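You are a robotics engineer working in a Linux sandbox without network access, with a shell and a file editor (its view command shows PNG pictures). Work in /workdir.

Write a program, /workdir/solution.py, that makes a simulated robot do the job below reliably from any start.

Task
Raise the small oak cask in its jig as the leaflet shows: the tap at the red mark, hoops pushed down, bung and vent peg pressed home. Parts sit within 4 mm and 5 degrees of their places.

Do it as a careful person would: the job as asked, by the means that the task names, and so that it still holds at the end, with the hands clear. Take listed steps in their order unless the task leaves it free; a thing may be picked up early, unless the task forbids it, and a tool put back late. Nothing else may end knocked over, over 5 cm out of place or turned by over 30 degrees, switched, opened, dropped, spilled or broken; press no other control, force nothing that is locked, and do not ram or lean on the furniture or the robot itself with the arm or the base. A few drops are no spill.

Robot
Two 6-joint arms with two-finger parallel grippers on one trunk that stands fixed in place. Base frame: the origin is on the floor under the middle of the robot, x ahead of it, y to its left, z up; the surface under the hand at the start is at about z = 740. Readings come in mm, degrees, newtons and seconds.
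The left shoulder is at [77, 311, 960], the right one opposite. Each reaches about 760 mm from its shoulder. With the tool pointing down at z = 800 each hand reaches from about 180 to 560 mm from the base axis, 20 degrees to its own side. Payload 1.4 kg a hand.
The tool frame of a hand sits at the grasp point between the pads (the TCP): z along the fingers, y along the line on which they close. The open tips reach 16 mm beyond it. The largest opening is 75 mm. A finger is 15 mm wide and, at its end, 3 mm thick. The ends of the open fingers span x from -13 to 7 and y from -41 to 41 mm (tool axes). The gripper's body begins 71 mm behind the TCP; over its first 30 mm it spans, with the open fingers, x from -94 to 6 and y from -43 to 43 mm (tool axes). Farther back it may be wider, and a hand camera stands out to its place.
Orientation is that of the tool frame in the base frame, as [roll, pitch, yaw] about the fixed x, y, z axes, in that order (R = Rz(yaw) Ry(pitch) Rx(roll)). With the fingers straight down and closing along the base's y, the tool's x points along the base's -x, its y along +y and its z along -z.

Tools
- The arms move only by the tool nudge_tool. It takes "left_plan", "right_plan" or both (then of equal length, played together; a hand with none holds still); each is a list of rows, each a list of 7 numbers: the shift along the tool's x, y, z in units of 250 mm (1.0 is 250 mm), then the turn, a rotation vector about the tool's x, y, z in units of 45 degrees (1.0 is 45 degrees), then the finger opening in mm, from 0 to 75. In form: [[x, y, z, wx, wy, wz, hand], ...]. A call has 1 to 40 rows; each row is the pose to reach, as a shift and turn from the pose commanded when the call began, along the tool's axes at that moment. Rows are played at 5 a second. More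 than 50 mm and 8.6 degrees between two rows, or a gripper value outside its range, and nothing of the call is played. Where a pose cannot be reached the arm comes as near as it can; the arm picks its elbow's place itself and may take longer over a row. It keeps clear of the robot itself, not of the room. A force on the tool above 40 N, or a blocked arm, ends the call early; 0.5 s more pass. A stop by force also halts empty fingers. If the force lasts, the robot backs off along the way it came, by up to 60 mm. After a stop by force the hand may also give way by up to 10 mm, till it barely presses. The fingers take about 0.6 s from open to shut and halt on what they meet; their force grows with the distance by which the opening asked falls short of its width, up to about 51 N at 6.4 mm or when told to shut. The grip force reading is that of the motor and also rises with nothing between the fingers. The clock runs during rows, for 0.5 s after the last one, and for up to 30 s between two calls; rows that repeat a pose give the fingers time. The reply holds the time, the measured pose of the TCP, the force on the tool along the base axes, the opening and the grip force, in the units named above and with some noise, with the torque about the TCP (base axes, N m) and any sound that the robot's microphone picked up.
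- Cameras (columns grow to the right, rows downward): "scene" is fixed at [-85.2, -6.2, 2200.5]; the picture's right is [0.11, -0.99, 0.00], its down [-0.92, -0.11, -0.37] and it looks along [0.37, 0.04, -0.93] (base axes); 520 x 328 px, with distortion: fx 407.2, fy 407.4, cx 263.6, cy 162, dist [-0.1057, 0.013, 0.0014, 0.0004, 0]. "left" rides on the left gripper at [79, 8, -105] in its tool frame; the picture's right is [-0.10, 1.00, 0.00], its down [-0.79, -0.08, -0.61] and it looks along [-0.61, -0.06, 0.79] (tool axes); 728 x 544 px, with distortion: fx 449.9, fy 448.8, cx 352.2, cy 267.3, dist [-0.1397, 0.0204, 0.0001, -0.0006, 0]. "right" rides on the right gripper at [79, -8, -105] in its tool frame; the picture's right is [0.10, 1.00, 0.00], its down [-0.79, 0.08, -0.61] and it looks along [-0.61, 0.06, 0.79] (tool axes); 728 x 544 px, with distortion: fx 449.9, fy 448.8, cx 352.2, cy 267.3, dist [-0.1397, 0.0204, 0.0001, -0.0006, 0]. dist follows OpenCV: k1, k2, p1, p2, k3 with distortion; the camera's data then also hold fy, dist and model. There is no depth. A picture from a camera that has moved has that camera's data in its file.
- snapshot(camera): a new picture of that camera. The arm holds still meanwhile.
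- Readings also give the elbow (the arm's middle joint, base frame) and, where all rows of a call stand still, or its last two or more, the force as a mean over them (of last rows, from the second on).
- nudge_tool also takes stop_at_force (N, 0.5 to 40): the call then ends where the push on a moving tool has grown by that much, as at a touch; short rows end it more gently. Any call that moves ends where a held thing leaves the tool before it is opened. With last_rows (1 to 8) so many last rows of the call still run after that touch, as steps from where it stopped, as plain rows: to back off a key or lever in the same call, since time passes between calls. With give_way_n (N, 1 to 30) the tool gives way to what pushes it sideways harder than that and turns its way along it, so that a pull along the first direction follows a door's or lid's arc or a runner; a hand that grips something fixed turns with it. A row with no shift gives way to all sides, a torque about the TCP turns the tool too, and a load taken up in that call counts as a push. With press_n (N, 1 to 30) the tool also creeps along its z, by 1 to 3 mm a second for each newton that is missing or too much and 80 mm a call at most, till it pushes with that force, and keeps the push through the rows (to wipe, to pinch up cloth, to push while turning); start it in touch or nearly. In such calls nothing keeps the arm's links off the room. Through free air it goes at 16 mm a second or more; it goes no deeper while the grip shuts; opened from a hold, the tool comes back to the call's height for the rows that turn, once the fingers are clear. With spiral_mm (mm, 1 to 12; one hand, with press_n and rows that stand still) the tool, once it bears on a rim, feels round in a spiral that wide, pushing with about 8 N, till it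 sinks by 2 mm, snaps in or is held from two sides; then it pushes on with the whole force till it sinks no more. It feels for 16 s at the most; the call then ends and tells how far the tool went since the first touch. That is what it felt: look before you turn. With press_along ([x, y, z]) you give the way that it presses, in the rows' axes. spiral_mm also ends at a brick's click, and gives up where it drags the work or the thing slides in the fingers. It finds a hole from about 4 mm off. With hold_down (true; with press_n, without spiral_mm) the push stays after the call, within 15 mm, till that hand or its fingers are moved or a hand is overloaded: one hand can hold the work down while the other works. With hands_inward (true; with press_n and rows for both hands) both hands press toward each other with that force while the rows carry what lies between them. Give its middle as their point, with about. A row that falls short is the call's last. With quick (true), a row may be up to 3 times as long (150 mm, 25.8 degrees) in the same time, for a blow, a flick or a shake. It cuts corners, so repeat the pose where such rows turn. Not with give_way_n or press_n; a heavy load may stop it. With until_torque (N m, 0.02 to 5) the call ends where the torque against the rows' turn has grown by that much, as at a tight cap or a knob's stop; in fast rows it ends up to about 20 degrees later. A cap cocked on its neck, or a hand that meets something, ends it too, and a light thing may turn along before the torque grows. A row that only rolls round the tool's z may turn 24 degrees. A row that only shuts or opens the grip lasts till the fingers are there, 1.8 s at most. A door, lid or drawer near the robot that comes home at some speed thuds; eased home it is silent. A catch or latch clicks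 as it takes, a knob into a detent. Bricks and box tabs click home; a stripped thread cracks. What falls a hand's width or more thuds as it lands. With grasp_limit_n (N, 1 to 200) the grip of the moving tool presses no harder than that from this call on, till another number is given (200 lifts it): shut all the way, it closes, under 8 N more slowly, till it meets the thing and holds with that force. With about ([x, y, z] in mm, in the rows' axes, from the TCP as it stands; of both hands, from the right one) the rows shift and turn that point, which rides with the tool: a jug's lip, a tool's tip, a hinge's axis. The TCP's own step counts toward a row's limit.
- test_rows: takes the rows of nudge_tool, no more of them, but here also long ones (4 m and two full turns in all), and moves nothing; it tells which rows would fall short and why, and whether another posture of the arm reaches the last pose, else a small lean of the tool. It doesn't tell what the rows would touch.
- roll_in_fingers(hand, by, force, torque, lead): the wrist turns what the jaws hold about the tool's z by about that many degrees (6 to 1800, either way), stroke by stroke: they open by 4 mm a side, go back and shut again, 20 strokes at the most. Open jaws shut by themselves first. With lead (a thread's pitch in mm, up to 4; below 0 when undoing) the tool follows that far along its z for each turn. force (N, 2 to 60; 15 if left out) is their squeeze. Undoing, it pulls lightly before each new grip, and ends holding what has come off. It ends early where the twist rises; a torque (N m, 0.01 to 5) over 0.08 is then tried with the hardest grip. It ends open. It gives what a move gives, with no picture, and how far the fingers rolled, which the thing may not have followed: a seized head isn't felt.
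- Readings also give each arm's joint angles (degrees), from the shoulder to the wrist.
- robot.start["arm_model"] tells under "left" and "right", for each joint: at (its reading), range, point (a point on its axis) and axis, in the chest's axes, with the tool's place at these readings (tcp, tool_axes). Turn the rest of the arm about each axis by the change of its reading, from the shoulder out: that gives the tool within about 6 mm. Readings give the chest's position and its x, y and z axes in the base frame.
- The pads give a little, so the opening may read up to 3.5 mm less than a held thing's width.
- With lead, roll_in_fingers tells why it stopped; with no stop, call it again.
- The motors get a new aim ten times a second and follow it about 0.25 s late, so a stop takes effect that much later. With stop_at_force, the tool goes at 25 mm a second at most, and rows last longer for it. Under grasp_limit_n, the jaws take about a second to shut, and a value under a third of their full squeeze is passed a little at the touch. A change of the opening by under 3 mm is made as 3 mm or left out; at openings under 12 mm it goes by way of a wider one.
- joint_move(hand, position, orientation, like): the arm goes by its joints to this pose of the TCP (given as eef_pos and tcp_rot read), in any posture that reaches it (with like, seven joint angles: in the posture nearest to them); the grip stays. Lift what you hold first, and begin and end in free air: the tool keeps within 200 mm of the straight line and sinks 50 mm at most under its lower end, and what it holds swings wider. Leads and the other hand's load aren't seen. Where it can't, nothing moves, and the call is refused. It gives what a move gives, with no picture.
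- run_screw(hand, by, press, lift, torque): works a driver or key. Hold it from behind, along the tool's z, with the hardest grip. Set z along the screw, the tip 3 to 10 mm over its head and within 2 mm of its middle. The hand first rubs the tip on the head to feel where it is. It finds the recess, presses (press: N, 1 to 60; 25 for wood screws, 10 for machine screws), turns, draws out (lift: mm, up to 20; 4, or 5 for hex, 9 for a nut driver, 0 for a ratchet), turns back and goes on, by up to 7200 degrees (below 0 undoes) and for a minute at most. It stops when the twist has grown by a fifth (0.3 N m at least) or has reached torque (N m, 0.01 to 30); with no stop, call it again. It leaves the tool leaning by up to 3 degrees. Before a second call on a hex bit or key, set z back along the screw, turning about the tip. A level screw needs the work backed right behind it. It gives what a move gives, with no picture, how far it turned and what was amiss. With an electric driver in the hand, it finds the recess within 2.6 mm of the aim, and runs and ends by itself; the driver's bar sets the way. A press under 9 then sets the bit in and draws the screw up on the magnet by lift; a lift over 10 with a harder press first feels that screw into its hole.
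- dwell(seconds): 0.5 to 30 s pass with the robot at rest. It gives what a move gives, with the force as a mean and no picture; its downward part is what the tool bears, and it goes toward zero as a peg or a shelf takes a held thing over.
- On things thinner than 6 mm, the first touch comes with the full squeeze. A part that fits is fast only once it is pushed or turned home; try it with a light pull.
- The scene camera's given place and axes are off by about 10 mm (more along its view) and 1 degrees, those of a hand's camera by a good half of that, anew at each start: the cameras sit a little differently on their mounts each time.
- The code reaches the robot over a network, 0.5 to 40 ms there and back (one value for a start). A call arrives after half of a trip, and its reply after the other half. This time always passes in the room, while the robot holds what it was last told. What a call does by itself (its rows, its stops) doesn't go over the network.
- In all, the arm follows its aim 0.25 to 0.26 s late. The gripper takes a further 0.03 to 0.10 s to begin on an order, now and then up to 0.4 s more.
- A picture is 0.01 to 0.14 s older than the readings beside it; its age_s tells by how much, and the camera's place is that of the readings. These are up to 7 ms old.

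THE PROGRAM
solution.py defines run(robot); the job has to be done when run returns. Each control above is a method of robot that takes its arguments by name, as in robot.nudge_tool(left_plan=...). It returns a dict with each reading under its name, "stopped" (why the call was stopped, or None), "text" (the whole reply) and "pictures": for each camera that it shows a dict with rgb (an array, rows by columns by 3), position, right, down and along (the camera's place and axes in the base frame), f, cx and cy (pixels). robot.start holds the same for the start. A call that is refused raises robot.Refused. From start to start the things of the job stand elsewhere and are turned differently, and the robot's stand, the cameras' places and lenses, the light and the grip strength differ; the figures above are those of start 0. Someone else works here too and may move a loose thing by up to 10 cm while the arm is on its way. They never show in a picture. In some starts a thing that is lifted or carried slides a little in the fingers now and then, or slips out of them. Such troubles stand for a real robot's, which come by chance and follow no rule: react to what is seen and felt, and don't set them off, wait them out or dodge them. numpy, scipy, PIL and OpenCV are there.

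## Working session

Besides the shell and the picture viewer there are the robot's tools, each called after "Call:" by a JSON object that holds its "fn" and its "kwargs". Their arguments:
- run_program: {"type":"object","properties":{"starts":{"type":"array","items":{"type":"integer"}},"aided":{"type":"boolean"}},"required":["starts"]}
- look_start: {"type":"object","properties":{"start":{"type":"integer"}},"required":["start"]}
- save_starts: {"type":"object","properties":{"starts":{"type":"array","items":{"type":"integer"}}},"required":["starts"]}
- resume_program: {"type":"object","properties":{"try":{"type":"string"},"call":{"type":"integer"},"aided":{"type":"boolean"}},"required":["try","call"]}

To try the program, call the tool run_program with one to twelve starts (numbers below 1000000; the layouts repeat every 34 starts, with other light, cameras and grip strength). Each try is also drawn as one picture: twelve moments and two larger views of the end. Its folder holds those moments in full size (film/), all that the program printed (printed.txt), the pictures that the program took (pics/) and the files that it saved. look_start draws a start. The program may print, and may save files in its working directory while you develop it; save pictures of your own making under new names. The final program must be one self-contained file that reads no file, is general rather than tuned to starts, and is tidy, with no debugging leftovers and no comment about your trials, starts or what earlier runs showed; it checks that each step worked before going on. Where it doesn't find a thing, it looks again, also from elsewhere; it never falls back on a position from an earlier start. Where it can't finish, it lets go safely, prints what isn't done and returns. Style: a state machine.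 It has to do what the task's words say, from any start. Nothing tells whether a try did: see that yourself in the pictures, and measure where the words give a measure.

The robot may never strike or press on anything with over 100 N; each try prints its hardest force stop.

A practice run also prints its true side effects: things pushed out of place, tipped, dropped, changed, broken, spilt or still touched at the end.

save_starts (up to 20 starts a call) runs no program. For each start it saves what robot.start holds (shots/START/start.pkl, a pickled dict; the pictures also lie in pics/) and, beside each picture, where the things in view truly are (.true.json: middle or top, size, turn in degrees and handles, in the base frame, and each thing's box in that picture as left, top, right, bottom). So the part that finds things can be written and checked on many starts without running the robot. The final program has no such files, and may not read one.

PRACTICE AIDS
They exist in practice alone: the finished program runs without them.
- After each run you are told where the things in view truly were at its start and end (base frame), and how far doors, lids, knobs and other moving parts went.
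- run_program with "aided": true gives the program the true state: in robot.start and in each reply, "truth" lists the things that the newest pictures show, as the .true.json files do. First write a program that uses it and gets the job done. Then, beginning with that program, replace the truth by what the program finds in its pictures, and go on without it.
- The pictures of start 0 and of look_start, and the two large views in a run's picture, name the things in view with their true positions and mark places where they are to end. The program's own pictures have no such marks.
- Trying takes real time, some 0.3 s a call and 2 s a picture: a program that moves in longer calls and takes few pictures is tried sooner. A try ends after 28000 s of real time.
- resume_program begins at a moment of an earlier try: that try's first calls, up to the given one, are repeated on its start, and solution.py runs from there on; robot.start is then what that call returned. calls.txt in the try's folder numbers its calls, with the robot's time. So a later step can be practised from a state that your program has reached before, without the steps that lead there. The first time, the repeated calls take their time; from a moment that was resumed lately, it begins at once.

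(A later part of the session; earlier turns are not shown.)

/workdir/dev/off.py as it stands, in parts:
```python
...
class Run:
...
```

```bash
cd /workdir/runs; grep -v '^    \|^  File' 019_start5/log.txt | sed -n '/CKPT bottom/,$p' | sed -e 's/jig [0-9./]* //; s/first iron hoop [0-9./]* //; s/bottom [0-9./]* //; s/\(first\|second\) rack stave/rs/g' | awk '!/fit#/ || /rs [0-9] [0-9.\/]* \[/ && !/rack/' | cut -c1-190
```

```text
[121 262s 18s] CKPT bottom
[121 262s 19s] MOVE rs 0 None -> 0 left 0 lean 30.00
[131 289s 21s]   picked rs 0 left w 8.30 q [-45.6  48.   34.7  75.7  24.   54.4]
[134 306s 22s]   watch from [-187.4  -43.   113.2]
[136 307s 22s]  fit#69 observe ['136_right'] rs 0 0.95/0.45/71 [ 1.2 -0.3 -0.2 -0.2  0.3 -0.5] [-0.  0.  0. -0.  0. -0.]
[136 307s 22s]   offset rs 0 [ 8.5 -0.7 27.6] [-0.3  0.2 -0.4]
[139 312s 23s]  fit#71 observe ['139_right'] rs 0 0.92/0.69/66 [-0.2 -0.7 -0.1  0.1 -0.1 -0.2] [-0. -0. -0.  0. -0.  0.]
[139 312s 23s]   offset rs 0 [ 4.7 -0.8 22.9] [-0.1 -0.2 -0.4]
[140 314s 23s]   press [0, 0, -1] -> [-2.3 -1.2 -3.9] [-0.3  0.3 -0.1] F [ 0.5 -0.2 -0.2] w 8.30
[141 316s 23s]   press [-1, 0, -1] -> [-1.6 -2.6 -4.9] [-0.6  0.2 -0.2] F [-1.   0.5 -0.1] w 8.30
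[142 320s 23s]   press [0, 0, -4] -> [ 1.4 -1.7  0.6] [-0.2 -0.1  0.1] F [-1.3  1.1  3.9] w 8.30
[144 321s 23s]  fit#73 observe ['144_right'] rs 0 0.94/0.66/61 [ 0.1 -0.   0.5  0.1 -0.3 -0.3] [ 0. -0. -0.  0. -0.  0.]
[144 321s 23s]   offset rs 0 [ 1.8 -1.6  1.1] [-0.1 -0.4 -0.2]
[146 327s 23s]   press [0, 0, -4] -> [ 1.4 -0.7  0.4] [-0.  -0.1  0.1] F [1.4 0.4 3.7] w 8.30
[148 328s 23s]  fit#75 observe ['148_right'] rs 0 0.93/0.66/61 [ 0.1  0.6  0.3 -0.  -0.2 -0.3] [ 0.  0. -0. -0. -0. -0.]
[148 328s 23s]   offset rs 0 [1.7 0.1 0.9] [-0.  -0.3 -0.3]
[154 335s 24s]  fit#77 observe ['154_right'] rs 0 0.94/0.43/72 [ 4.2 -1.2 -1.7  0.   4.1  0.9] [ 0.   0.   0.  -0.   0.1 -0. ]
[154 335s 24s]   offset rs 0 [ 1.  -0.1  0.5] [0.1 3.9 0.6]
[154 335s 24s] TRUTH {'name': 'tap stave', 'centre': [409.0, 90.0, 828.0], 'size': [43.0, 44.0, 150.0], 'yaw': -90.0, 'tilt': 5, 'foot_top_z': [752.0, 905.0]} mine [409.1  85.6 830.1]
[155 337s 24s] CKPT stave
[155 337s 26s] MOVE rs 4 None -> 5 left 0 lean 20.00
[165 358s 27s]   picked rs 4 left w 7.80 q [-18.4   0.1 108.7  64.5 -21.6  96.9]
[169 383s 27s]   watch from [-137.6  -99.   184.7]
[171 384s 28s]  fit#83 observe ['171_right'] rs 4 0.97/0.73/82 [ 1.9  1.1 -3.1  0.5 -1.4  0.2] [-0. -0.  0.  0. -0.  0.]
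[171 384s 28s]   offset rs 4 [ 5.7  1.9 27.3] [ 0.5 -1.2  0.3]
[174 388s 28s]  fit#85 observe ['174_right'] rs 4 0.97/0.66/76 [-1.1  0.8 -0.7  0.1  0.1 -0.1] [ 0.1 -0.  -0.   0.   0.1  0. ]
[174 388s 28s]   offset rs 4 [ 1.5  2.7 21.6] [0.5 0.5 0.1]
[177 392s 28s]  fit#87 observe ['177_right'] rs 4 0.93/0.71/82 [-0.8  0.7 -0.6 -0.1  0.4  0.1] [-0.1 -0.1  0.1 -0.  -0.1 -0. ]
[177 392s 28s]   offset rs 4 [ 0.7  2.3 20.5] [0.2 0.9 0.2]
[180 397s 29s]  fit#89 observe ['180_right'] rs 4 0.94/0.68/85 [ 0.3 -0.1  0.3  0.4 -0.4  0.2] [ 0.1  0.1  0.  -0.   0.1  0. ]
[180 397s 29s]   offset rs 4 [ 8.2  1.5 30. ] [ 0.6 -1.   0.4]
[181 399s 29s]   press [0, 0, -1] -> [-2.4  3.   0.8] [0.4 0.4 0.2] F [-2.6 -0.  -1. ] w 7.80
[182 402s 29s]   press [-1, 0, -1] -> [-3.4  1.7 -1.9] [ 0.7  0.5 -0. ] F [ 1.9  0.3 -0.2] w 7.80
[183 406s 29s]   press [0, 0, -4] -> [-3.2  3.4 -1.9] [ 0.3  0.6 -0. ] F [-0.2  0.3  3.2] w 7.80
[185 407s 29s]  fit#91 observe ['185_right'] rs 4 0.95/0.66/64 [ 3.1 -0.3  1.3  0.2  0.4 -0.2] [-0.1  0.   0.  -0.  -0.1 -0. ]
[185 407s 29s]   offset rs 4 [-0.4  3.3 -0.6] [ 0.5  0.9 -0.2]
[187 412s 29s]   press [0, 0, -4] -> [-0.1  0.9 -0.5] [0.1 0.1 0. ] F [ 0.9 -0.8  4.4] w 7.80
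[189 413s 30s]  fit#93 observe ['189_right'] rs 4 0.93/0.69/64 [ 0.4 -0.3 -0.4  0.1 -0.  -0. ] [-0.  -0.   0.1 -0.  -0.  -0. ]
[189 413s 30s]   offset rs 4 [ 0.2  0.7 -1. ] [0.3 0.1 0. ]
[195 421s 30s]  fit#95 observe ['195_right'] rs 4 0.95/0.65/89 [ 1.7 -0.6  0.3  0.1  4.5 -0.4] [-0.3  0.1 -0.   0.  -0.3 -0.1]
[195 421s 30s]   offset rs 4 [-2.2  0.5  1.3] [ 0.3  4.5 -0.3]
[195 421s 30s] TRUTH {'name': 'oak stave', 'centre': [556.0, 92.0, 830.0], 'size': [43.0, 17.0, 150.0], 'yaw': 91.0, 'tilt': 4, 'foot_top_z': [754.0, 905.0]} mine [541.9  84.7 830.7]
[196 422s 30s] CKPT stave
[196 422s 32s] MOVE rs 3 None -> 2 right 0 lean 20.00
[207 454s 33s]   picked rs 3 right w 8.30 q [ 25.3  24.7  78.7  86.4  15.9 -47.2]
[210 477s 34s]   watch from [ -8.9 220.7 154.9]
[212 478s 34s]  fit#101 observe ['212_left'] rs 3 0.97/0.77/66 [ 2.   0.4 -0.8  0.3 -0.5 -0.4] [-0.1 -0.  -0.  -0.  -0.  -0.1]
[212 478s 34s]   offset rs 3 [ 9.  -0.8 25. ] [-0.1 -0.9 -0.8]
[215 482s 35s]  fit#103 observe ['215_left'] rs 3 0.98/0.77/67 [ 0.1 -0.6  0.1 -0.3 -0.2  0.2] [-0.2 -0.  -0.1 -0.  -0.1 -0. ]
[215 482s 35s]   offset rs 3 [ 5.2 -1.5 26.9] [-0.4 -0.4  0.4]
[216 485s 35s]   press [0, 0, -1] -> [-0.7  0.4  3. ] [ 0.2 -0.1  0. ] F [-1.1 -0.2  1.4] w 8.30
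[217 487s 35s]   press [-1, 0, -1] -> [ -2.7  -3.9 -11.4] [-0.6 -0.3  0.2] F [ 1.3 -0.5 -0.8] w 8.30
[218 491s 35s]   press [0, 0, -4] -> [ 1.  -1.4  1. ] [ 0.  -0.2 -0. ] F [0.4 0.  4.5] w 8.30
[220 492s 35s]  fit#105 observe ['220_left'] rs 3 0.98/0.71/76 [-0.3 -1.2 -0.1 -0.6 -0.3  0.3] [-0.   0.   0.   0.1 -0.1  0. ]
[220 492s 35s]   offset rs 3 [ 1.1 -3.3  0.8] [-0.5 -0.5  0.3]
[222 498s 35s]   press [0, 0, -4] -> [ 1.5 -1.   0.4] [-0.1 -0.3  0.2] F [ 1.9 -1.8  3.9] w 8.30
[224 499s 36s]  fit#107 observe ['224_left'] rs 3 0.96/0.78/65 [-0.3  1.  -1.2  0.2  0.1  0.1] [-0.1  0.   0.   0.   0.  -0. ]
[224 499s 36s]   offset rs 3 [ 0.6 -0.  -0.6] [ 0.  -0.1  0.3]
[230 506s 36s]  fit#109 observe ['230_left'] rs 3 0.96/0.68/72 [ 5.3 -1.8  0.8  0.7  2.2 -1.1] [-0.   0.   0.1 -0.2 -0.1  0. ]
[230 506s 36s]   offset rs 3 [3.4 1.2 1.4] [ 1.   2.1 -0.9]
[230 506s 36s] TRUTH {'name': 'oak stave', 'centre': [469.0, 26.0, 830.0], 'size': [43.0, 17.0, 150.0], 'yaw': -19.0, 'tilt': 5, 'foot_top_z': [754.0, 905.0]} mine [455.2  20.8 831.2]
[231 508s 36s] CKPT stave
[231 508s 38s] MOVE rs 3 2 -> 4 right 0 lean 40.00
[235 520s 39s]  fit#110 observe ['235_right'] rs 0 0.46/0.62/17 rs 3 0.51/0.40/30 rs 4 0.79/0.55/47 [-0.6  3.1 -5.7 -1.3 -0.6 -1.9]
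[235 520s 39s]  fit#111 observe ['235_right'] rs 0 0.77/0.55/17 rs 3 0.84/0.54/42 rs 4 0.73/0.73/47 [ 4.2 -1.2 -0.5  0.3  1.7 -0.2] [-4.6 -1.5  3.5 -0.  -0.1  0.8]
[238 525s 39s]  fit#112 observe ['238_right'] rs 0 0.73/0.41/14 rs 3 0.88/0.48/52 rs 4 0.64/0.67/55 [-1.4  0.7  0.8  0.  -0.   0.5]
[238 525s 40s]  fit#113 observe ['238_right'] rs 0 0.78/0.39/14 rs 3 0.94/0.49/50 rs 4 0.75/0.72/54 [ 1.7 -1.5 -0.1 -0.1  0.8  0. ] [-1.6 -1.   0.6  0.6 -0.1  0.5]
[242 539s 40s]   picked rs 3 right w 8.30 q [45.6 37.3 57.5 58.7 32.8 59.5]
[245 553s 40s]   watch from [-87.2 230.4 156.4]
[247 554s 40s]  fit#115 observe ['247_left'] rs 3 0.93/0.60/87 [ 2.1 -3.7 -1.2  0.6 -0.8  0.2] [ 0.1 -0.  -0.   0.   0.  -0. ]
[247 554s 40s]   offset rs 3 [ 19.  -19.9  28.7] [-0.1 -0.8  0.2]
[249 561s 41s]   steer [-1.5 -0.   0. ] sag [-0.03, -0.15, -0.09, -0.25, -0.04, 0.01]
[251 562s 41s]  fit#117 observe ['251_left'] rs 3 0.93/0.74/57 [ 0.1 -1.2  0.6 -0.4  0.3 -0.5] [-0.   0.1  0.  -0.  -0.   0. ]
[251 562s 41s]   offset rs 3 [ 7.8 -7.1 27.2] [-0.6  0.4 -0.3]
[254 566s 42s]  fit#119 observe ['254_left'] rs 3 0.89/0.81/46 [-0.7 -0.6 -0.5 -0.3  0.1 -0.3] [-0.1  0.   0.  -0.  -0.1  0. ]
[254 566s 42s]   offset rs 3 [ 2.8 -3.5 20.9] [-0.8  0.4 -0.2]
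[257 570s 42s]  fit#121 observe ['257_left'] rs 3 0.95/0.77/53 [ 1.2 -0.7  0.3 -0.3 -0.3 -0.3] [ 0.   0.   0.1  0.  -0.   0. ]
[257 570s 42s]   offset rs 3 [ 4.8 -4.2 21.1] [-1.   0.1 -0.1]
[260 574s 43s]  fit#123 observe ['260_left'] rs 3 0.95/0.81/52 [ 0.4 -1.6 -0.  -0.8  0.  -0.2] [-0.1  0.1  0.1  0.  -0.1  0.1]
[260 574s 43s]   offset rs 3 [ 5.  -5.2 21.2] [-1.3  0.3 -0.1]
[261 577s 43s]   press [0, 0, -1] -> [-0.   1.   1.3] [0.2 0.1 0.3] F [0.9 2.5 1.6] w 8.30
[262 580s 43s]   press [-1, 0, -1] -> [ -7.3  -8.  -11.6] [-1.8  1.3  0.1] F [ 1.2 -1.8 -1.4] w 8.30
[263 583s 43s]   press [0, 0, -4] -> [ 0.8  0.1 -0.7] [-0.  -0.1  0.1] F [0.6 0.3 5.1] w 8.30
[265 584s 43s]  fit#125 observe ['265_left'] rs 3 0.84/0.74/34 [1.2 0.8 1.1 0.1 0.1 0. ] [-0.  -0.1 -0.1 -0.  -0.  -0. ]
[265 584s 43s]   offset rs 3 [1.8 1.1 0.3] [0.1 0.  0.1]
[271 592s 44s]  fit#127 observe ['271_left'] rs 3 0.93/0.60/41 [-1.3  1.6  0.8 -1.6  1.8  0.8] [-0.1  0.1  0.1 -0.1 -0.1  0.1]
[271 592s 44s]   offset rs 3 [-1.1  3.1  2.6] [-1.1  1.8  1.1]
[271 592s 44s] TRUTH {'name': 'oak stave', 'centre': [544.0, 53.0, 830.0], 'size': [43.0, 17.0, 150.0], 'yaw': 56.0, 'tilt': 4, 'foot_top_z': [754.0, 905.0]} mine [529.9  51.5 832.5]
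[272 593s 44s] CKPT stave
[272 593s 46s] MOVE rs 2 None -> 3 left 0 lean 45.00
[284 629s 47s]   picked rs 2 left w 7.80 q [-50.7  56.   26.8  62.6  34.   43. ]
[286 643s 48s]   watch from [ -82.  -145.4  192.4]
[288 644s 48s]  fit#133 observe ['288_right'] rs 2 0.78/0.68/64 [ 2.6 -2.2 -2.  -0.1 -1.2 -1.4] [ 0.1 -0.2 -0.1  0.1  0.   0. ]
[288 644s 48s]   offset rs 2 [ 17.5 -18.4  26. ] [-0.7 -0.9 -2. ]
[290 650s 48s]   steer [-1.1  0.3 -2.9] sag [-0.01, -0.33, -0.02, -0.2, -0.1, -0.01]
[292 651s 49s]  fit#135 observe ['292_right'] rs 2 0.81/0.60/69 [ 0.2  1.4  0.3  0.8 -0.  -1.8] [ 0.1 -0.   0.1 -0.   0.1  0.1]
[292 651s 49s]   offset rs 2 [ 8.5 -2.8 24.5] [ 0.6  0.1 -2. ]
[295 656s 50s]  fit#137 observe ['295_right'] rs 2 0.79/0.68/55 [-0.6 -0.4 -1.  -0.8 -0.4  1.8] [-0.2 -0.1  0.   0.  -0.1 -0.1]
[295 656s 50s]   offset rs 2 [ 3.5 -1.9 23. ] [-0.9 -0.3  1.8]
[298 660s 50s]  fit#139 observe ['298_right'] rs 2 0.79/0.69/52 [-0.5  0.4  0.  -0.5 -0.5  0.6] [-0.1  0.  -0.1  0.1 -0.1 -0. ]
[298 660s 50s]   offset rs 2 [ 1.8 -1.2 21.6] [-0.8 -0.   0.4]
[301 664s 51s]  fit#141 observe ['301_right'] rs 2 0.73/0.61/66 [ 0.4  0.2  1.3  0.4  0.4 -0.9] [ 0.  0. -0.  0.  0.  0.]
[301 664s 51s]   offset rs 2 [ 4.7  0.5 26.1] [ 0.3  0.5 -1.1]
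[302 667s 51s]   press [0, 0, -1] -> [ 1.6 -0.1  1.2] [-0.  -0.2 -0.1] F [-0.8  0.2  0. ] w 7.80
[303 670s 51s]   press [-1, 0, -1] -> [-2.6 -1.6 -4.7] [-0.4  0.8 -0.3] F [1.4 0.3 0. ] w 7.80
[304 674s 51s]   press [0, 0, -4] -> [-0.9 -1.9 -1.1] [-0.2  0.3 -0.1] F [-1.  -0.4  2.1] w 7.80
[306 675s 51s]  fit#143 observe ['306_right'] rs 2 0.74/0.61/50 [-0.4  0.6 -1.2 -0.2 -0.6 -0.2] [-0.1 -0.   0.   0.  -0.1 -0. ]
[306 675s 51s]   offset rs 2 [-0.6 -1.4 -2.2] [-0.4 -0.3 -0.4]
[312 683s 52s]  fit#145 observe ['312_right'] rs 2 0.76/0.73/51 [ 4.   0.3 -0.9  0.3  4.  -2.5] [-0.1 -0.   0.2 -0.1 -0.1 -0. ]
[312 683s 52s]   offset rs 2 [-1.4  0.7 -1.6] [ 0.1  3.6 -2.7]
[312 683s 52s] TRUTH {'name': 'oak stave', 'centre': [509.0, 26.0, 830.0], 'size': [43.0, 17.0, 150.0], 'yaw': 17.0, 'tilt': 4, 'foot_top_z': [754.0, 905.0]} mine [496.6  23.3 828. ]
[313 684s 52s] CKPT stave
[313 684s 53s] MOVE rs 4 None -> 2 right 0 lean 20.00
[324 715s 55s]   picked rs 4 right w 8.30 q [ 19.3  17.9  88.2  81.5  17.6 -53.6]
[327 737s 55s]   watch from [ -2.9 205.3 211.7]
[329 738s 56s]  fit#151 observe ['329_left'] rs 4 0.98/0.70/82 [ 2.8  2.  -2.3  0.7 -1.9  0.9] [-0.1  0.   0.  -0.  -0.  -0. ]
[329 738s 56s]   offset rs 4 [12.6 -7.1 26.4] [ 0.4 -1.6  0.8]
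[331 744s 56s]   steer [ 0.5 -1.  -3. ] sag [0.0, -0.08, -0.52, -0.0, 0.19, 0.11]
[333 745s 56s]  fit#153 observe ['333_left'] rs 4 0.98/0.72/80 [-0.7 -1.5 -0.3  0.  -0.1  0.2] [ 0.  -0.  -0.1 -0.  -0.   0.1]
[333 745s 56s]   offset rs 4 [ 8.6 -7.2 23.7] [-0.2 -0.1  0.3]
[336 749s 57s]  fit#155 observe ['336_left'] rs 4 0.94/0.74/83 [ 1.6  0.4 -0.5 -0.2  0.1 -0.1] [-0.1  0.2  0.1 -0.1 -0.1 -0.1]
[336 749s 57s]   offset rs 4 [ 6.  -0.7 23.9] [-0.4 -0.   0. ]
[337 752s 57s]   press [0, 0, -1] -> [ 1.9 -4.  -6.6] [-0.8 -0.4  0.1] F [-0.2  0.  -0.2] w 8.60
[338 755s 57s]   press [-1, 0, -1] -> [-5.5 -4.7 -2.5] [-0.9  0.7  0.2] F [ 1.8 -0.6 -1.7] w 8.60
[339 759s 57s]   press [0, 0, -4] -> [ 3.2 -0.7 -0.6] [ 0.1 -0.5 -0.1] F [ 0.2 -0.3  2.6] w 8.30
[341 760s 57s]  fit#157 observe ['341_left'] rs 4 0.91/0.77/38 [ 0.1  0.3  0.6 -0.   0.2  0.4] [ 0.  -0.  -0.1 -0.1 -0.1  0. ]
[341 760s 57s]   offset rs 4 [ 3.3 -0.5 -0.1] [ 0.  -0.4  0.3]
[347 768s 58s]  fit#159 observe ['347_left'] rs 4 0.96/0.68/74 [ 4.4 -1.7  0.1  0.6  1.9 -0.2] [ 0.1 -0.  -0.2 -0.1  0.   0.1]
[347 768s 58s]   offset rs 4 [5.5 0.7 2.5] [0.9 1.5 0.1]
[347 768s 58s] TRUTH {'name': 'oak stave', 'centre': [469.0, 27.0, 830.0], 'size': [43.0, 17.0, 150.0], 'yaw': -19.0, 'tilt': 4, 'foot_top_z': [754.0, 905.0]} mine [454.5  19.8 832.3]
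[348 769s 58s] CKPT stave
[348 769s 60s] MOVE rs 1 None -> 1 left 0 lean 40.00
[361 811s 61s]   picked rs 1 left w 7.50 q [-47.9  48.6  37.1  64.9  30.3  48.3]
[364 826s 61s]   watch from [-136.5 -149.5  119.1]
[366 827s 61s]  fit#165 observe ['366_right'] rs 1 0.86/0.74/68 [ 3.1 -2.5 -0.9  0.8 -1.1 -0.8] [ 0.1  0.1 -0.  -0.1  0.  -0. ]
[366 827s 61s]   offset rs 1 [44.1 -5.1 27.2] [ 0.4 -1.3 -1. ]
[368 834s 61s]   steer [ 0.1 -1.5 -2.2] sag [-0.12, -0.35, -0.04, -0.12, 0.12, 0.06]
[370 835s 62s]  fit#167 observe ['370_right'] rs 1 0.83/0.76/58 [ 0.1  0.2 -0.4 -0.   0.   0.1] [-0.1 -0.   0.1 -0.  -0.  -0. ]
[370 835s 62s]   offset rs 1 [22.1 -1.3 24.5] [-0.1  0.   0.3]
[373 840s 63s]  fit#169 observe ['373_right'] rs 1 0.81/0.79/44 [ 0.7 -0.9 -0.4 -0.8 -0.6  0.5] [-0.1 -0.1  0.2 -0.   0.   0. ]
[373 840s 63s]   offset rs 1 [ 7.7 -2.2 25.2] [-0.9 -0.7  0.6]
[376 844s 63s]  fit#171 observe ['376_right'] rs 1 0.82/0.78/48 [ 1.6 -0.6 -0.1 -0.3 -0.7  0.7] [ 0.   0.1 -0.1  0.  -0.1 -0. ]
[376 844s 63s]   offset rs 1 [ 8.4 -1.6 24.7] [-0.6 -0.8  0.6]
[379 848s 64s]  fit#173 observe ['379_right'] rs 1 0.73/0.75/47 [-0.4 -0.   0.5 -0.1 -0.1  1. ] [-0.  -0.   0.1 -0.   0.   0. ]
[379 848s 64s]   offset rs 1 [ 5.9 -2.  24.2] [-0.6 -0.2  1. ]
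[380 850s 64s]   press [0, 0, -1] -> [1.8 1.3 1.8] [ 0.3  0.  -0.1] F [ 1.3 -1.3  0.5] w 7.50
[381 853s 64s]   press [-1, 0, -1] -> [ 0.4 -4.8 -2.6] [-0.7  0.   0.3] F [ 0.9 -0.4 -1.2] w 7.80
[382 857s 64s]   press [0, 0, -4] -> [ 3.7 -2.3  0.3] [-0.3 -0.4 -0.2] F [-0.4  0.5  3.5] w 7.80
[384 858s 64s]  fit#175 observe ['384_right'] rs 1 0.74/0.67/41 [-1.7  0.6  0.6 -0.2 -0.1  0.2] [-0.1 -0.1  0.1  0.   0.  -0. ]
[384 858s 64s]   offset rs 1 [ 2.1 -1.9  1. ] [-0.5 -0.5  0. ]
[386 864s 64s]   press [0, 0, -4] -> [ 2.1 -1.6  0.6] [-0.3 -0.4 -0.1] F [ 0.5 -0.2  5. ] w 7.80
[388 865s 65s]  fit#177 observe ['388_right'] rs 1 0.79/0.73/34 [-0.6 -0.4 -0.1  0.  -0.1 -0.1] [-0. -0.  0.  0. -0.  0.]
[388 865s 65s]   offset rs 1 [ 1.6 -2.   0.5] [-0.3 -0.4 -0.2]
[390 870s 65s]   press [0, 0, -4] -> [ 2.2 -1.2  0.5] [-0.1 -0.3 -0. ] F [-0.5  0.7  4.6] w 7.50
[392 872s 65s]  fit#179 observe ['392_right'] rs 1 0.73/0.67/40 [ 0.3 -1.1  0.3 -0.8 -0.3  0.3] [-0.   0.   0.1 -0.  -0.  -0. ]
[392 872s 65s]   offset rs 1 [ 3.  -3.1  0.7] [-0.9 -0.6  0.2]
[399 881s 66s]  fit#181 observe ['399_right'] rs 1 0.82/0.83/46 [ 0.6 -1.5 -1.4  0.3 -0.   0.6] [-0.   0.4 -0.2 -0.5 -0.1  0.1]
[399 881s 66s]   offset rs 1 [ 3.  -4.8  0.8] [-0.6 -0.4  0.5]
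[399 881s 66s] TRUTH {'name': 'oak stave', 'centre': [438.0, 55.0, 830.0], 'size': [43.0, 17.0, 150.0], 'yaw': -56.0, 'tilt': 1, 'foot_top_z': [755.0, 905.0]} mine [422.3  50.9 830.9]
[400 882s 66s] CKPT stave
[400 882s 67s] MOVE rs 1 None -> 6 left 0 lean 25.00
[410 911s 69s]   picked rs 1 left w 4.20 q [ 20.1  16.7  84.1  56.  -16.6 -41. ]
[411 919s 69s]   watch from [-265.5 -251.7  118.8]
[413 920s 70s]  fit#187 observe ['413_right'] rs 1 0.81/0.56/40 [ 0.3  0.6 -4.6 -0.6  0.4  0.7] [-0. -0.  0.  0.  0.  0.]
[413 920s 70s]   offset rs 1 [15.2 13.7 24.7] [-0.3  0.5  1. ]
[414 924s 70s]   steer [ 1.1  1.2 -2.1] sag [-0.09, -0.41, -0.07, -0.12, -0.0, 0.13]
[416 925s 70s]  fit#189 observe ['416_right'] rs 1 0.51/0.51/19 [-0.2  1.7 -0.  -0.2 -0.  -0.2] [-0. -0.  0.  0.  0.  0.]
[416 925s 70s]   offset rs 1 [ 9.6  7.3 24.9] [-0.   0.1 -0.1]
[419 929s 71s]  fit#191 observe ['419_right'] rs 1 0.67/0.63/20 [ 0.1  1.6  0.3 -0.5  0.  -0.2] [-0.  -0.1 -0.  -0.   0.   0. ]
[419 929s 71s]   offset rs 1 [ 3.9  2.4 23. ] [-0.3  0.2 -0.4]
[422 934s 71s]  fit#193 observe ['422_right'] rs 1 0.65/0.62/26 [ 0.3 -1.1 -0.9 -0.3  0.1 -0.5] [-0.1 -0.1  0.1  0.1 -0.   0. ]
[422 934s 71s]   offset rs 1 [ 4.8 -1.3 25.2] [-0.2  0.1 -0.6]
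[423 936s 71s]   press [0, 0, -1] -> [ 1.3 -0.1  3.1] [-0.1 -0.   0. ] F [ 0.5 -0.7  0.5] w 4.20
[424 939s 71s]   press [-1, 0, -1] -> [-3.9  0.3  1.9] [-0.2  0.3 -0. ] F [-2.2  2.7 -1.9] w 3.90
[425 944s 71s]   press [0, 0, -4] -> [ 2.7 -9.8 17.6] [-2.  -1.  -0.1] F [-1.6  2.   8.5] w 4.20
[427 945s 72s]  fit#195 observe ['427_right'] rs 1 0.84/0.48/14 [-0.6  1.6 -0.7 -0.4 -0.1  0.3] [-0. -0.  0.  0. -0. -0.]
[427 945s 72s]   offset rs 1 [ 2.7 -8.8 17.1] [-2.5 -1.1  0.2]
[428 948s 72s] TROUBLE the rs 1 has not gone into the groove
[429 950s 72s]   watch from [-265.9 -249.7  118.9]
[431 951s 73s]  fit#197 observe ['431_right'] rs 1 0.78/0.74/26 [-1.   1.3 -3.6  1.5  0.1 -0.5] [ 0.  0. -0.  0.  0.  0.]
[431 951s 73s]   offset rs 1 [13.6 13.9 26.3] [ 1.7 -0.  -0.5]
[432 954s 73s]   steer [-0.1  1.3  0.8] sag [-0.09, -0.22, -0.3, -0.08, 0.04, 0.06]
[434 955s 73s]  fit#199 observe ['434_right'] rs 1 0.65/0.47/19 [-1.5 -0.4 -1.  -0.2  0.1 -0.1] [ 0.  0. -0.  0. -0.  0.]
[434 955s 73s]   offset rs 1 [ 7.4  5.4 27.1] [-0.1 -0.  -0.2]
[437 960s 74s]  fit#201 observe ['437_right'] rs 1 0.74/0.57/26 [ 0.2 -0.9 -0.5 -0.1  0.1 -0.3] [-0.1 -0.   0.1  0.  -0.   0. ]
[437 960s 74s]   offset rs 1 [ 3.5 -1.1 22.7] [ 0.1  0.3 -0.6]
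[438 962s 74s]   press [0, 0, -1] -> [-3.2  1.6 -3.6] [ 0.5  0.4 -0. ] F [ 1.9 -2.6  0.4] w 4.20
[439 964s 74s]   press [-1, 0, -1] -> [-6.5  1.1 -2.3] [ 0.3  0.9 -0.1] F [ 1.  -2.   1.1] w 3.90
[440 969s 74s]   press [0, 0, -4] -> [ 0.7 -7.3 12.6] [-1.4 -0.5  0. ] F [-1.5  0.1  6.5] w 4.20
[442 970s 74s]  fit#203 observe ['442_right'] rs 1 0.73/0.42/14 [-0.5  0.9 -1.2 -0.3 -0.1  0.3] [-0.1 -0.1  0.1  0.  -0.   0. ]
[442 970s 74s]   offset rs 1 [ 0.2 -7.  11.4] [-1.8 -0.6  0.3]
[443 974s 74s] TROUBLE the rs 1 has not gone into the groove
[444 975s 74s]   watch from [-267.2 -249.7  115.9]
[446 976s 75s]  fit#205 observe ['446_right'] rs 1 0.87/0.62/40 [ 6.4  4.7 -3.3  3.3  1.  -0.2] [-0.1 -0.1  0.1 -0.  -0.  -0. ]
[446 976s 75s]   offset rs 1 [21.9 17.8 31. ] [ 3.   0.5 -0.1]
[448 983s 75s]   steer [-1.   0.6 -1.7] sag [-0.03, -0.28, 0.01, -0.27, -0.04, 0.0]
[450 984s 76s]  fit#207 observe ['450_right'] rs 1 0.82/0.60/27 [ 1.7 -0.7  0.4 -0.1  0.1 -0.6] [-0.1 -0.   0.1  0.  -0.   0. ]
[450 984s 76s]   offset rs 1 [ 9.7  4.4 25.8] [ 0.   0.3 -0.6]
[453 988s 76s]  fit#209 observe ['453_right'] rs 1 0.72/0.53/25 [-0.9  1.2  0.7 -0.2 -0.3  0.6] [ 0.1 -0.  -0.1 -0.   0.  -0. ]
[453 988s 76s]   offset rs 1 [ 4.3  1.9 22.4] [ 0.1 -0.3  0.6]
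[454 990s 76s]   press [0, 0, -1] -> [-0.9  7.4 -7.1] [1.2 0.2 0.2] F [-0.5  2.3 -1.3] w 3.90
[455 993s 76s]   press [-1, 0, -1] -> [-6.1  4.8 -5.3] [0.9 1.2 0. ] F [-0.2  2.7 -1.3] w 3.90
[456 997s 76s]   press [0, 0, -4] -> [ 1.6 -5.1  8.8] [-1.1 -0.6  0.1] F [ 0.1 -0.1  5.6] w 3.90
[458 998s 77s]  fit#211 observe ['458_right'] rs 1 0.81/0.59/14 [-0.7  0.1 -2.2  0.2 -0.2  0.2] [-0.1 -0.1  0.1  0.  -0.   0. ]
[458 998s 77s]   offset rs 1 [ 1.4 -4.8  6.8] [-0.9 -0.7  0.3]
[460 1004s 77s]   press [0, 0, -4] -> [ 2.5 -5.7  6.9] [-0.9 -0.6 -0. ] F [ 0.5 -0.7  6.8] w 3.90
[462 1005s 77s]  fit#213 observe ['462_right'] rs 1 0.80/0.64/14 [ 0.3 -0.8 -0.1  0.2  0.1 -0.1] [-0. -0.  0. -0.  0.  0.]
[462 1005s 77s]   offset rs 1 [ 3.3 -6.1  6.8] [-0.7 -0.5  0. ]
[464 1011s 77s]   press [0, 0, -4] -> [ 2.3 -5.2  6.8] [-1.  -0.5 -0.1] F [ 0.6 -0.8  6.6] w 3.90
[466 1012s 78s]  fit#215 observe ['466_right'] rs 1 0.82/0.61/14 [-0.1  0.6  0.3  0.  -0.   0.1] [ 0.  0. -0. -0.  0. -0.]
[466 1012s 78s]   offset rs 1 [ 2.7 -4.4  7. ] [-1.  -0.5  0.1]
[468 1018s 78s] TROUBLE the rs 1 has not gone into the groove
Traceback (most recent call last):
<run_path>.Trouble: the rs 1 has not gone into the groove
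```

```bash
cd /workdir/dev; cat > t12.py <<'E'
from off import *
np.set_printoptions(precision=2,suppress=True,linewidth=200)
for name in sys.argv[1:]:
    r=Run(name); print(name)
    for e in r.log:
        if e[0]=='sag': print(e[1][0],e[2].round(0).astype(int),e[3],e[4] and e[4][-12:],e[6])
E
python t12.py 019_start5 019_start14; cat exp5.py; cat f2.py
```

```text
019_start5
l [ -8  59  50  67  -6 102] [-0.12 -0.54  0.04 -0.08 -0.18  0.12] None [-1.6  0.7 -0.6]
l [ -8  60  52  64  -6 102] [-0.03 -0.24 -0.15  0.18 -0.17  0.17] None [ 2.5 -0.1 -0.6]
l [-33  37  85  54  -6  97] [-0.   -0.3  -0.3  -0.64 -0.2   0.1 ] st iron hoop [-1.5  0.6 -0.6]
l [-33  37  85  53  -6  97] [ 0.13 -0.76  0.05 -0.36 -0.22 -0.05] st iron hoop [-0.3  0.  -1.3]
l [-33  37  86  53  -6  97] [ 0.05 -0.48 -0.3  -0.68 -0.2  -0.01] st iron hoop [-1.2  0.1 -1.6]
l [-33  37  87  51  -5  97] [-0.13 -0.64 -0.63  0.   -0.33 -0.06] st iron hoop [-0.8  0.4 -0.5]
l [-33  37  86  52  -5  97] [-0.14 -0.3  -0.21 -0.89 -0.36 -0.24] st iron hoop [-1.  -0.3 -1.7]
l [-33  37  86  51  -6  97] [-0.08 -0.49 -0.34 -0.54 -0.28 -0.02] st iron hoop [-0.7 -0.5 -1.4]
l [-10  67  37  39  33  41] [ 0.08  0.45 -0.08  0.11 -0.04  0.  ] None [-2.   0.4 -0.5]
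l [-10  67  37  39  32  41] [ 0.11  0.15 -0.01 -0.06  0.1   0.05] None [-2.7  0.8  0.3]
l [-10  69  38  37  32  41] [ 0.   -0.25  0.18 -0.12  0.19  0.2 ] None [ 0.5 -0.7 -0.8]
l [-13  41  79  44  42  71] [-0.11 -0.37 -0.13 -0.04  0.44  0.01] bottom [ 1.5 -0.5 -0.5]
l [-13  41  79  44  43  71] [ 0.   -0.31 -0.18 -0.08  0.38  0.29] bottom [ 0.2 -0.2 -0.9]
l [-13  41  79  43  43  71] [ 0.06 -0.19 -0.53  0.02  0.31  0.23] bottom [-0.1  0.4 -1.1]
l [-13  42  79  44  43  71] [-0.07 -0.34 -0.3  -0.08  0.44  0.23] bottom [-0.4  0.4 -0.5]
l [-13  42  79  44  43  71] [ 0.06 -0.38 -0.24 -0.06  0.49  0.28] bottom [-0.2  0.3  0. ]
l [-46  47  38  73  25  55] [ 0.07 -0.28  0.48 -0.45 -0.05  0.01] None [0.4 0.7 0.7]
l [-45  47  44  67  24  55] [-0.03 -0.41  0.07 -0.14 -0.03  0.06] None [-0.2  0.9 -0.3]
l [-25  24  74  65  26  61] [ 0.18 -0.57 -0.26  0.25  0.19  0.06] rack stave 0 [-1.2  0.4 -1.7]
l [-18   1 110  61 -21  97] [-0.09 -0.11 -0.22  0.29 -0.18 -0.04] None [0.4 0.4 0.2]
l [-18   4 113  56 -21  97] [-0.03 -0.48  0.17  0.06 -0.06  0.11] None [-0.2  0.6  0.3]
l [ -13   58   22   94   19 -104] [-0.08 -0.44 -0.4   0.19  0.29  0.27] rack stave 4 [ 0.   0.  -1.6]
l [ -13   58   22   94   19 -104] [-0.02 -0.1  -1.27  0.63  0.18  0.16] rack stave 4 [2.9 0.5 0.3]
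l [ -13   58   21   94   19 -104] [-0.06 -0.07  0.48 -0.07  0.3   0.22] rack stave 4 [-0.4  0.8 -0.3]
r [ 26  25  80  85  16 -48] [-0.   -0.15  0.08 -0.03 -0.06 -0.06] None [ 0.   0.2 -0.5]
r [ 25  26  84  80  16 -47] [-0.04 -0.05 -0.02 -0.11  0.07  0.11] None [-0.4 -0.2 -0.2]
r [  50   47   41   81   18 -114] [-0.05 -0.34  0.67 -0.75  0.02  0.11] rack stave 3 [ 1.5  1.3 -0.6]
r [46 39 55 60 33 59] [-0.02 -0.26 -0.05 -0.06 -0.11 -0.12] None [ 1.   1.7 -0.4]
r [46 39 59 56 34 60] [ 0.08 -0.12 -0.23  0.05 -0.19 -0.05] None [-1.  -0.7 -0.3]
r [ 34  50  37  54 -13 -15] [-0.02  0.04 -0.45 -0.15 -0.09  0.01] rack stave 3 [-0.2 -0.6 -1.2]
r [ 34  50  36  54 -13 -15] [-0.08 -0.34  0.32 -0.61  0.07  0.06] rack stave 3 [2.8 1.3 0.4]
r [ 34  51  36  53 -13 -15] [ 0.03 -0.37 -0.57 -0.09  0.13 -0.03] rack stave 3 [0.7 1.3 0.1]
r [ 34  51  36  53 -13 -15] [ 0.05 -0.62  0.2  -0.74  0.16  0.12] rack stave 3 [3.2 2.4 0.7]
r [ 34  50  37  52 -14 -15] [ 0.13 -0.53 -0.19 -0.39  0.18  0.18] rack stave 3 [2.9 1.  0. ]
l [-51  55  29  60  34  43] [-0.02  0.13 -0.41  0.46  0.26  0.31] None [ 0.4 -0.8 -0.2]
l [-51  54  36  54  34  43] [-0.04 -0.06  0.46 -0.3  -0.05 -0.12] None [-1.9  1.  -0.2]
l [-51  55  36  54  34  42] [ 0.03 -0.63  0.83 -0.38  0.11  0.09] None [ 1.1 -1.2  0.5]
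l [-42  38  57  58 -39 -52] [ 0.12 -0.38  0.03 -0.7  -0.1   0.1 ] rack stave 2 [-1.3  0.3 -1.2]
l [-42  38  57  57 -39 -52] [-0.13 -0.39 -0.32  0.14 -0.25 -0.21] rack stave 2 [ 0.3  0.3 -1.3]
l [-41  39  55  59 -39 -54] [ 0.01 -0.32 -0.45  0.07 -0.12 -0.01] rack stave 2 [-0.9  1.2 -0.9]
l [-41  38  57  57 -40 -52] [-0.06 -0.61 -0.47  0.   -0.1  -0.17] rack stave 2 [-0.6  1.  -0.8]
l [-42  38  57  56 -40 -51] [-0.07 -0.45 -0.1   0.01 -0.2  -0.24] rack stave 2 [-0.9  1.3 -1.1]
r [ 19  18  90  80  18 -55] [ 0.16  0.1  -0.31 -0.    0.05  0.18] None [-1.2 -0.2 -0.2]
r [ 19  20  93  76  18 -54] [ 0.09  0.09 -0.26 -0.1   0.11  0.39] None [ 0.5 -0.4 -0.1]
r [  50   44   46   79   17 -112] [-0.08 -0.14 -0.5  -0.13  0.22 -0.01] rack stave 4 [-1.6 -3.1 -1.1]
r [  50   44   47   78   17 -112] [ 0.02 -0.13 -0.83  0.24  0.32  0.14] rack stave 4 [-1.5 -1.6 -0.7]
r [  49   46   43   80   17 -113] [ 0.02 -0.3  -0.39 -0.11  0.37  0.25] rack stave 4 [-0.5 -1.5 -1.7]
l [-48  47  42  61  31  49] [-0.09 -0.29  0.3  -0.05  0.02 -0.09] None [ 0.5 -1.6  0.3]
l [-48  47  46  56  31  48] [-0.06 -0.3   0.6  -0.17 -0.01 -0.09] None [-0.3  1.6 -0.8]
l [-48  48  46  56  31  48] [-0.12 -0.52  0.55 -0.27 -0.08 -0.12] None [-2.5  1.8 -1. ]
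l [-33  13  93  33  11  16] [-0.2  -0.43  0.   -0.42  0.11  0.04] rack stave 1 [-0.9  0.5 -0.6]
l [-33  13  94  32  11  15] [-0.1  -0.26 -0.48  0.22  0.29  0.22] rack stave 1 [-0.9  0.1 -0.4]
l [-31  15  91  33  13  18] [ 0.08 -0.31 -0.12 -0.25  0.26  0.31] rack stave 1 [-0.2 -0.1 -0.8]
l [-31  14  92  32  13  18] [ 0.12 -0.54  0.07 -0.36  0.25  0.07] rack stave 1 [-0.6 -0.1 -0.7]
l [-31  14  93  32  13  19] [ 0.02 -0.51 -0.12 -0.32  0.27  0.14] rack stave 1 [ 0.9 -0.3  0.1]
l [ 20  16  86  54 -17 -41] [ 0.07 -0.15 -0.31 -0.07 -0.06  0.3 ] None [-0.1 -1.1 -0.3]
l [ 20  18  90  49 -17 -41] [ 0.08 -0.13 -0.24  0.01 -0.01  0.11] None [-0.7  0.1 -0.4]
l [-18  42  44  71  13  34] [-0.19 -0.61  0.05 -0.19 -0.02  0.11] rack stave 1 [-1.  -0.2 -1. ]
l [-19  43  43  71  13  33] [-0.14 -0.54 -0.54  0.13 -0.06 -0.04] rack stave 1 [ 0.4 -0.4 -0.6]
l [-19  44  40  72  12  32] [-0.08 -0.5   0.12 -0.29  0.02  0.04] rack stave 1 [ 0.5 -0.3 -0.5]
l [-19  44  38  74  12  33] [ 0.07 -0.39  0.15  0.    0.2   0.34] rack stave 1 [ 0.3 -0.5 -0.4]
l [-18  43  41  72  13  32] [-0.09 -0.03 -0.54 -0.04  0.09 -0.01] rack stave 1 [-2.6  0.7 -1.4]
l [-19  44  40  72  12  32] [-0.05 -0.64 -0.26 -0.07 -0.07 -0.16] rack stave 1 [-1.8  1.1 -1.9]
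l [-18  43  39  74  12  32] [ 0.05  0.13 -0.34  0.09  0.09  0.33] rack stave 1 [-0.5  1.  -2. ]
l [-19  38  47  67  13  32] [ 0.   -0.31  0.72 -0.56 -0.15 -0.13] rack stave 1 [ 0.1 -1.  -0.3]
l [-19  38  49  66  13  31] [ 0.01 -0.31 -0.17 -0.16 -0.02  0.08] rack stave 1 [-1.4  0.2 -0.7]
l [-20  38  49  65  12  30] [-0.01 -0.61 -0.35  0.15  0.06 -0.13] rack stave 1 [ 0.5  0.6 -0.3]
l [-18  38  49  67  14  32] [-0.13 -0.35 -0.28  0.04 -0.02  0.12] rack stave 1 [ 0.7 -0.4  0. ]
019_start14
l [   3   59   51   67    9 -104] [ 0.03  0.3  -0.52  0.23  0.07  0.17] None [ 0.5  0.3 -0.7]
l [   3   61   51   65    9 -104] [-0.01  0.07 -0.27 -0.08  0.06  0.23] None [-3.9 -0.3 -0.6]
l [-17  44  76  61   9 -73] [ 0.06 -0.32 -0.56 -0.07  0.52  0.12] st iron hoop [-0.6  0.3 -1.3]
l [-17  43  76  61   9 -73] [ 0.02 -0.37 -0.68 -0.06  0.48  0.19] st iron hoop [-0.5 -0.3 -1.5]
l [-17  43  76  61   9 -73] [ 0.13 -0.28 -0.62 -0.2   0.71  0.46] st iron hoop [-0.9  1.2 -1.4]
l [-17  44  77  60   9 -73] [ 0.05 -0.27 -0.76  0.02  0.58  0.32] st iron hoop [-1.1 -0.6 -0.9]
l [-17  44  77  60   9 -73] [ 0.08 -0.24 -0.72 -0.    0.58  0.29] st iron hoop [-0.7 -0.1 -1.7]
l [-13  66  44  30  35  39] [-0.06  0.03 -0.53 -0.04 -0.02 -0.06] None [-0.4 -0.4 -0.5]
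l [-13  68  45  28  34  39] [-0.07 -0.   -0.91  0.4  -0.08  0.  ] None [ 0.1 -0.6 -0.8]
l [-11  43  77  45  48  77] [ 0.01  0.09 -0.49  1.07  0.58 -0.34] bottom [ 2.  -0.5 -1.1]
l [-11  43  77  45  48  77] [ 0.01 -0.14 -0.38  1.42  0.66 -0.68] bottom [1.6 0.4 0. ]
l [-11  44  77  45  48  77] [-0.01 -0.26 -0.32  1.51  0.65 -0.87] bottom [ 1.9  0.3 -0.4]
l [-11  43  78  44  48  77] [-0.02  0.02 -0.27  1.61  0.78 -0.9 ] bottom [2.3 0.3 0.4]
l [-11  43  78  44  48  77] [-0.01  0.03 -0.35  1.43  0.74 -0.73] bottom [ 1.7  0.4 -0.6]
l [-11  44  78  45  48  77] [-0.06  0.02 -0.24  1.03  0.61 -0.93] bottom [ 3.2 -0.4 -1.4]
l [-50  37  55  69   8  28] [ 0.14 -0.01 -0.27  0.13  0.11  0.03] None [-0.4  0.6  0.2]
l [-50  37  55  69   8  28] [ 0.04 -0.28 -0.16 -0.04  0.   -0.18] None [-0.9 -0.4  0.2]
l [-50  37  60  64   7  28] [ 0.07 -0.08 -0.28  0.1   0.01 -0.19] None [ 0.7 -0.8  0.1]
l [-50  37  60  63   7  28] [ 0.12  0.08 -0.5   0.23  0.04 -0.02] None [ 0.7 -0.4  0.5]
l [-28  30  63  76  17  61] [-0.08 -0.1  -0.54 -0.03  0.02 -0.01] rack stave 0 [-0.5 -0.1 -0.8]
l [-28  30  64  75  17  61] [ 0.08 -0.2  -0.44  0.02  0.07 -0.09] rack stave 0 [-0.3  0.4 -1.6]
l [-28  30  64  75  16  61] [ 0.06 -0.17 -0.71  0.31  0.1   0.18] rack stave 0 [ 0.7  0.7 -0.8]
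r [17 19 84 76 36 93] [-0.07  0.03 -0.19  0.18  0.    0.28] None [-0.5 -0.3  0. ]
r [17 20 88 72 36 94] [-0.06 -0.1  -0.01 -0.12 -0.13 -0.08] None [1.1 0.7 0.7]
F=np.array([0.27,1.1,0.5,0.42,0.47,0.35])
SEQ={'a':np.linspace(2.0,0.6,10),'b':np.linspace(3.0,0.6,10),'c':np.linspace(2.2,0.8,6),'d':np.linspace(1.6,0.8,16),'e':np.linspace(2.4,0.6,16)}
@guarded
def run(robot):
    cell=Cell(robot); rng=np.random.default_rng(int(abs(robot.start['left_eef_pos'][0])*10))
    for arm in sorted(cell.arms.values(),key=lambda a:-a.tool()[2,3]): cell.park(arm)
    for arm,side in ((cell.arms['left'],1),):
        for x,y,lean,yaw in ((500,90,25,-30),(570,60,45,-10)):
            T=shift(x,y*side,950)@turn(2,yaw*side)@turn(1,-lean)@turn(2,180)@DOWN@turn(2,180)
            q,room=arm.solve(T); arm.travel(q)
            for name,seq in SEQ.items():
              for pat in ((1,1,1,1,1,1),(1,1,-1,1,1,1)):
                E=[]
                for k in range(6):
                    a=q+rng.normal(size=6)*0.5; q0=arm.q.copy()
                    s=seq*(-1)**np.arange(len(seq))
                    arm.send(list(a+s[:,None]*F*pat)+[a]); E.append(a-arm.q); DBG.log.append((name,pat,q0,a,arm.q.copy()))
                P(name,pat,np.round(np.mean(E,0),2).tolist(),'sd',np.round(np.std(E,0,ddof=1),2).tolist())
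            for k in range(1,8):
                s=np.linspace(2,2,k)*(-1)**np.arange(k)
                if k>4: arm.send(list(q+s[:,None]*F)+[q]); P('const',k,np.round(q-arm.q,2).tolist())
        cell.park(arm)
from core import *
from collections import defaultdict
for run,i in (('015_start0',0),('015_start1',1)):
    K=Kinematics(pickle.load(open(f'/workdir/shots/{i}/start.pkl','rb')),'left')
    L=pickle.load(open(f'/workdir/runs/{run}/fits.pkl','rb'))[1]
    E=[]
    for k in range(0,len(L),6):
        G=L[k:k+6]; e=np.array([np.r_[apply(K.tool(q),[[0,0,0],[0,0,0]])[0]-K.tool(a)[:3,3], apply(K.tool(q),apply(inv(K.tool(a)),K.tool(a)[:3,3]-135*UP))-(K.tool(a)[:3,3]-135*UP)] for _,_,q0,a,q in G])
        print(G[0][0],G[0][1][2],'mean',e.mean(0),'sd',e.std(0,ddof=1))
        E+=[(a-q)-np.mean([g[3]-g[4] for g in G],0) for _,_,q0,a,q in G]
    print(np.corrcoef(np.array(E).T))
```

```bash
cd /workdir/dev; cat f1.py; tail -32 ../runs/014_start0/solution.py; python f1.py | head -120
```

```text
from core import *
for run in sys.argv[1:2]:
    L=pickle.load(open(f'/workdir/runs/{run}/fits.pkl','rb'))[1]
    for j in map(int,sys.argv[2:]):
        print('joint',j)
        for h,tag,q0,c0,C,q1,F,t in L[2:48]:
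            print(h[0],tag[:2],'dc %6.2f dq %6.2f lag0 %5.2f lag1 %5.2f'%(C[-1][j]-c0[j],q1[j]-q0[j],c0[j]-q0[j],C[-1][j]-q1[j]),' others dq',q1-q0)
        key,calls,data=_pk.load(open(f,'rb')); d=abs(key[0]-st['clock'])/20+norm(np.subtract(key[1],st['left_eef_pos']))+norm(np.subtract(key[2],st['right_eef_pos']))
        if best is None or d<best[0]: best=(d,f,calls,data)
    class U(_pk.Unpickler):
        def persistent_load(s,k): return robot if k=='ROBOT' else G[k]
    DBG.calls=best[2]; DBG.last=st; P('RESUME',best[1],best[0]); return U(_io.BytesIO(best[3])).load()
def truth(name,near=None):
    T=[t for t in DBG.truth if name in t['name']]
    return T if near is None else min(T,key=lambda t:norm(np.subtract(t['centre'],near)),default=None)
def ut(T): return untwist(T)


_send=Arm.send
def send(s,commands,opening=None,**o):
    q0,c0=s.q.copy(),s.command.copy(); _send(s,commands,opening,**o)
    DBG.log.append((s.hand,s.tag,q0,c0,np.array(commands),s.q.copy(),s.force.copy(),DBG.clock))
Arm.send=send; Arm.tag='x'
@guarded
def run(robot):
    cell=Cell(robot); rng=np.random.default_rng(int(abs(robot.start['left_eef_pos'][0])*10))
    for arm in sorted(cell.arms.values(),key=lambda a:-a.tool()[2,3]): cell.park(arm)
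    for arm,side in ((cell.arms['left'],1),(cell.arms['right'],-1)):
        for x,y,lean,yaw in ((500,90,25,-30),(480,330,10,10),(570,60,45,-10)):
            T=shift(x,y*side,950)@turn(2,yaw*side)@turn(1,-lean)@turn(2,180)@DOWN@turn(2,180)
            q,room=arm.solve(T)
            if room<5: P('no',room,q); continue
            arm.tag='travel'; arm.travel(q); P(arm.hand,q,arm.q-q)
            for k in range(22):
                d=rng.choice([0,0.08,0.15,0.3,0.6,1.2],6)*rng.choice([-1,1],6)
                d=np.where(np.abs(arm.q+d-q)>2,-d,d); a=arm.q+d
                arm.tag='small'; arm.play([a]); e=arm.q-a
                if k%4==0: arm.tag='wait'; arm.send([arm.command]*5)
        arm.tag='travel'; cell.park(arm)
```

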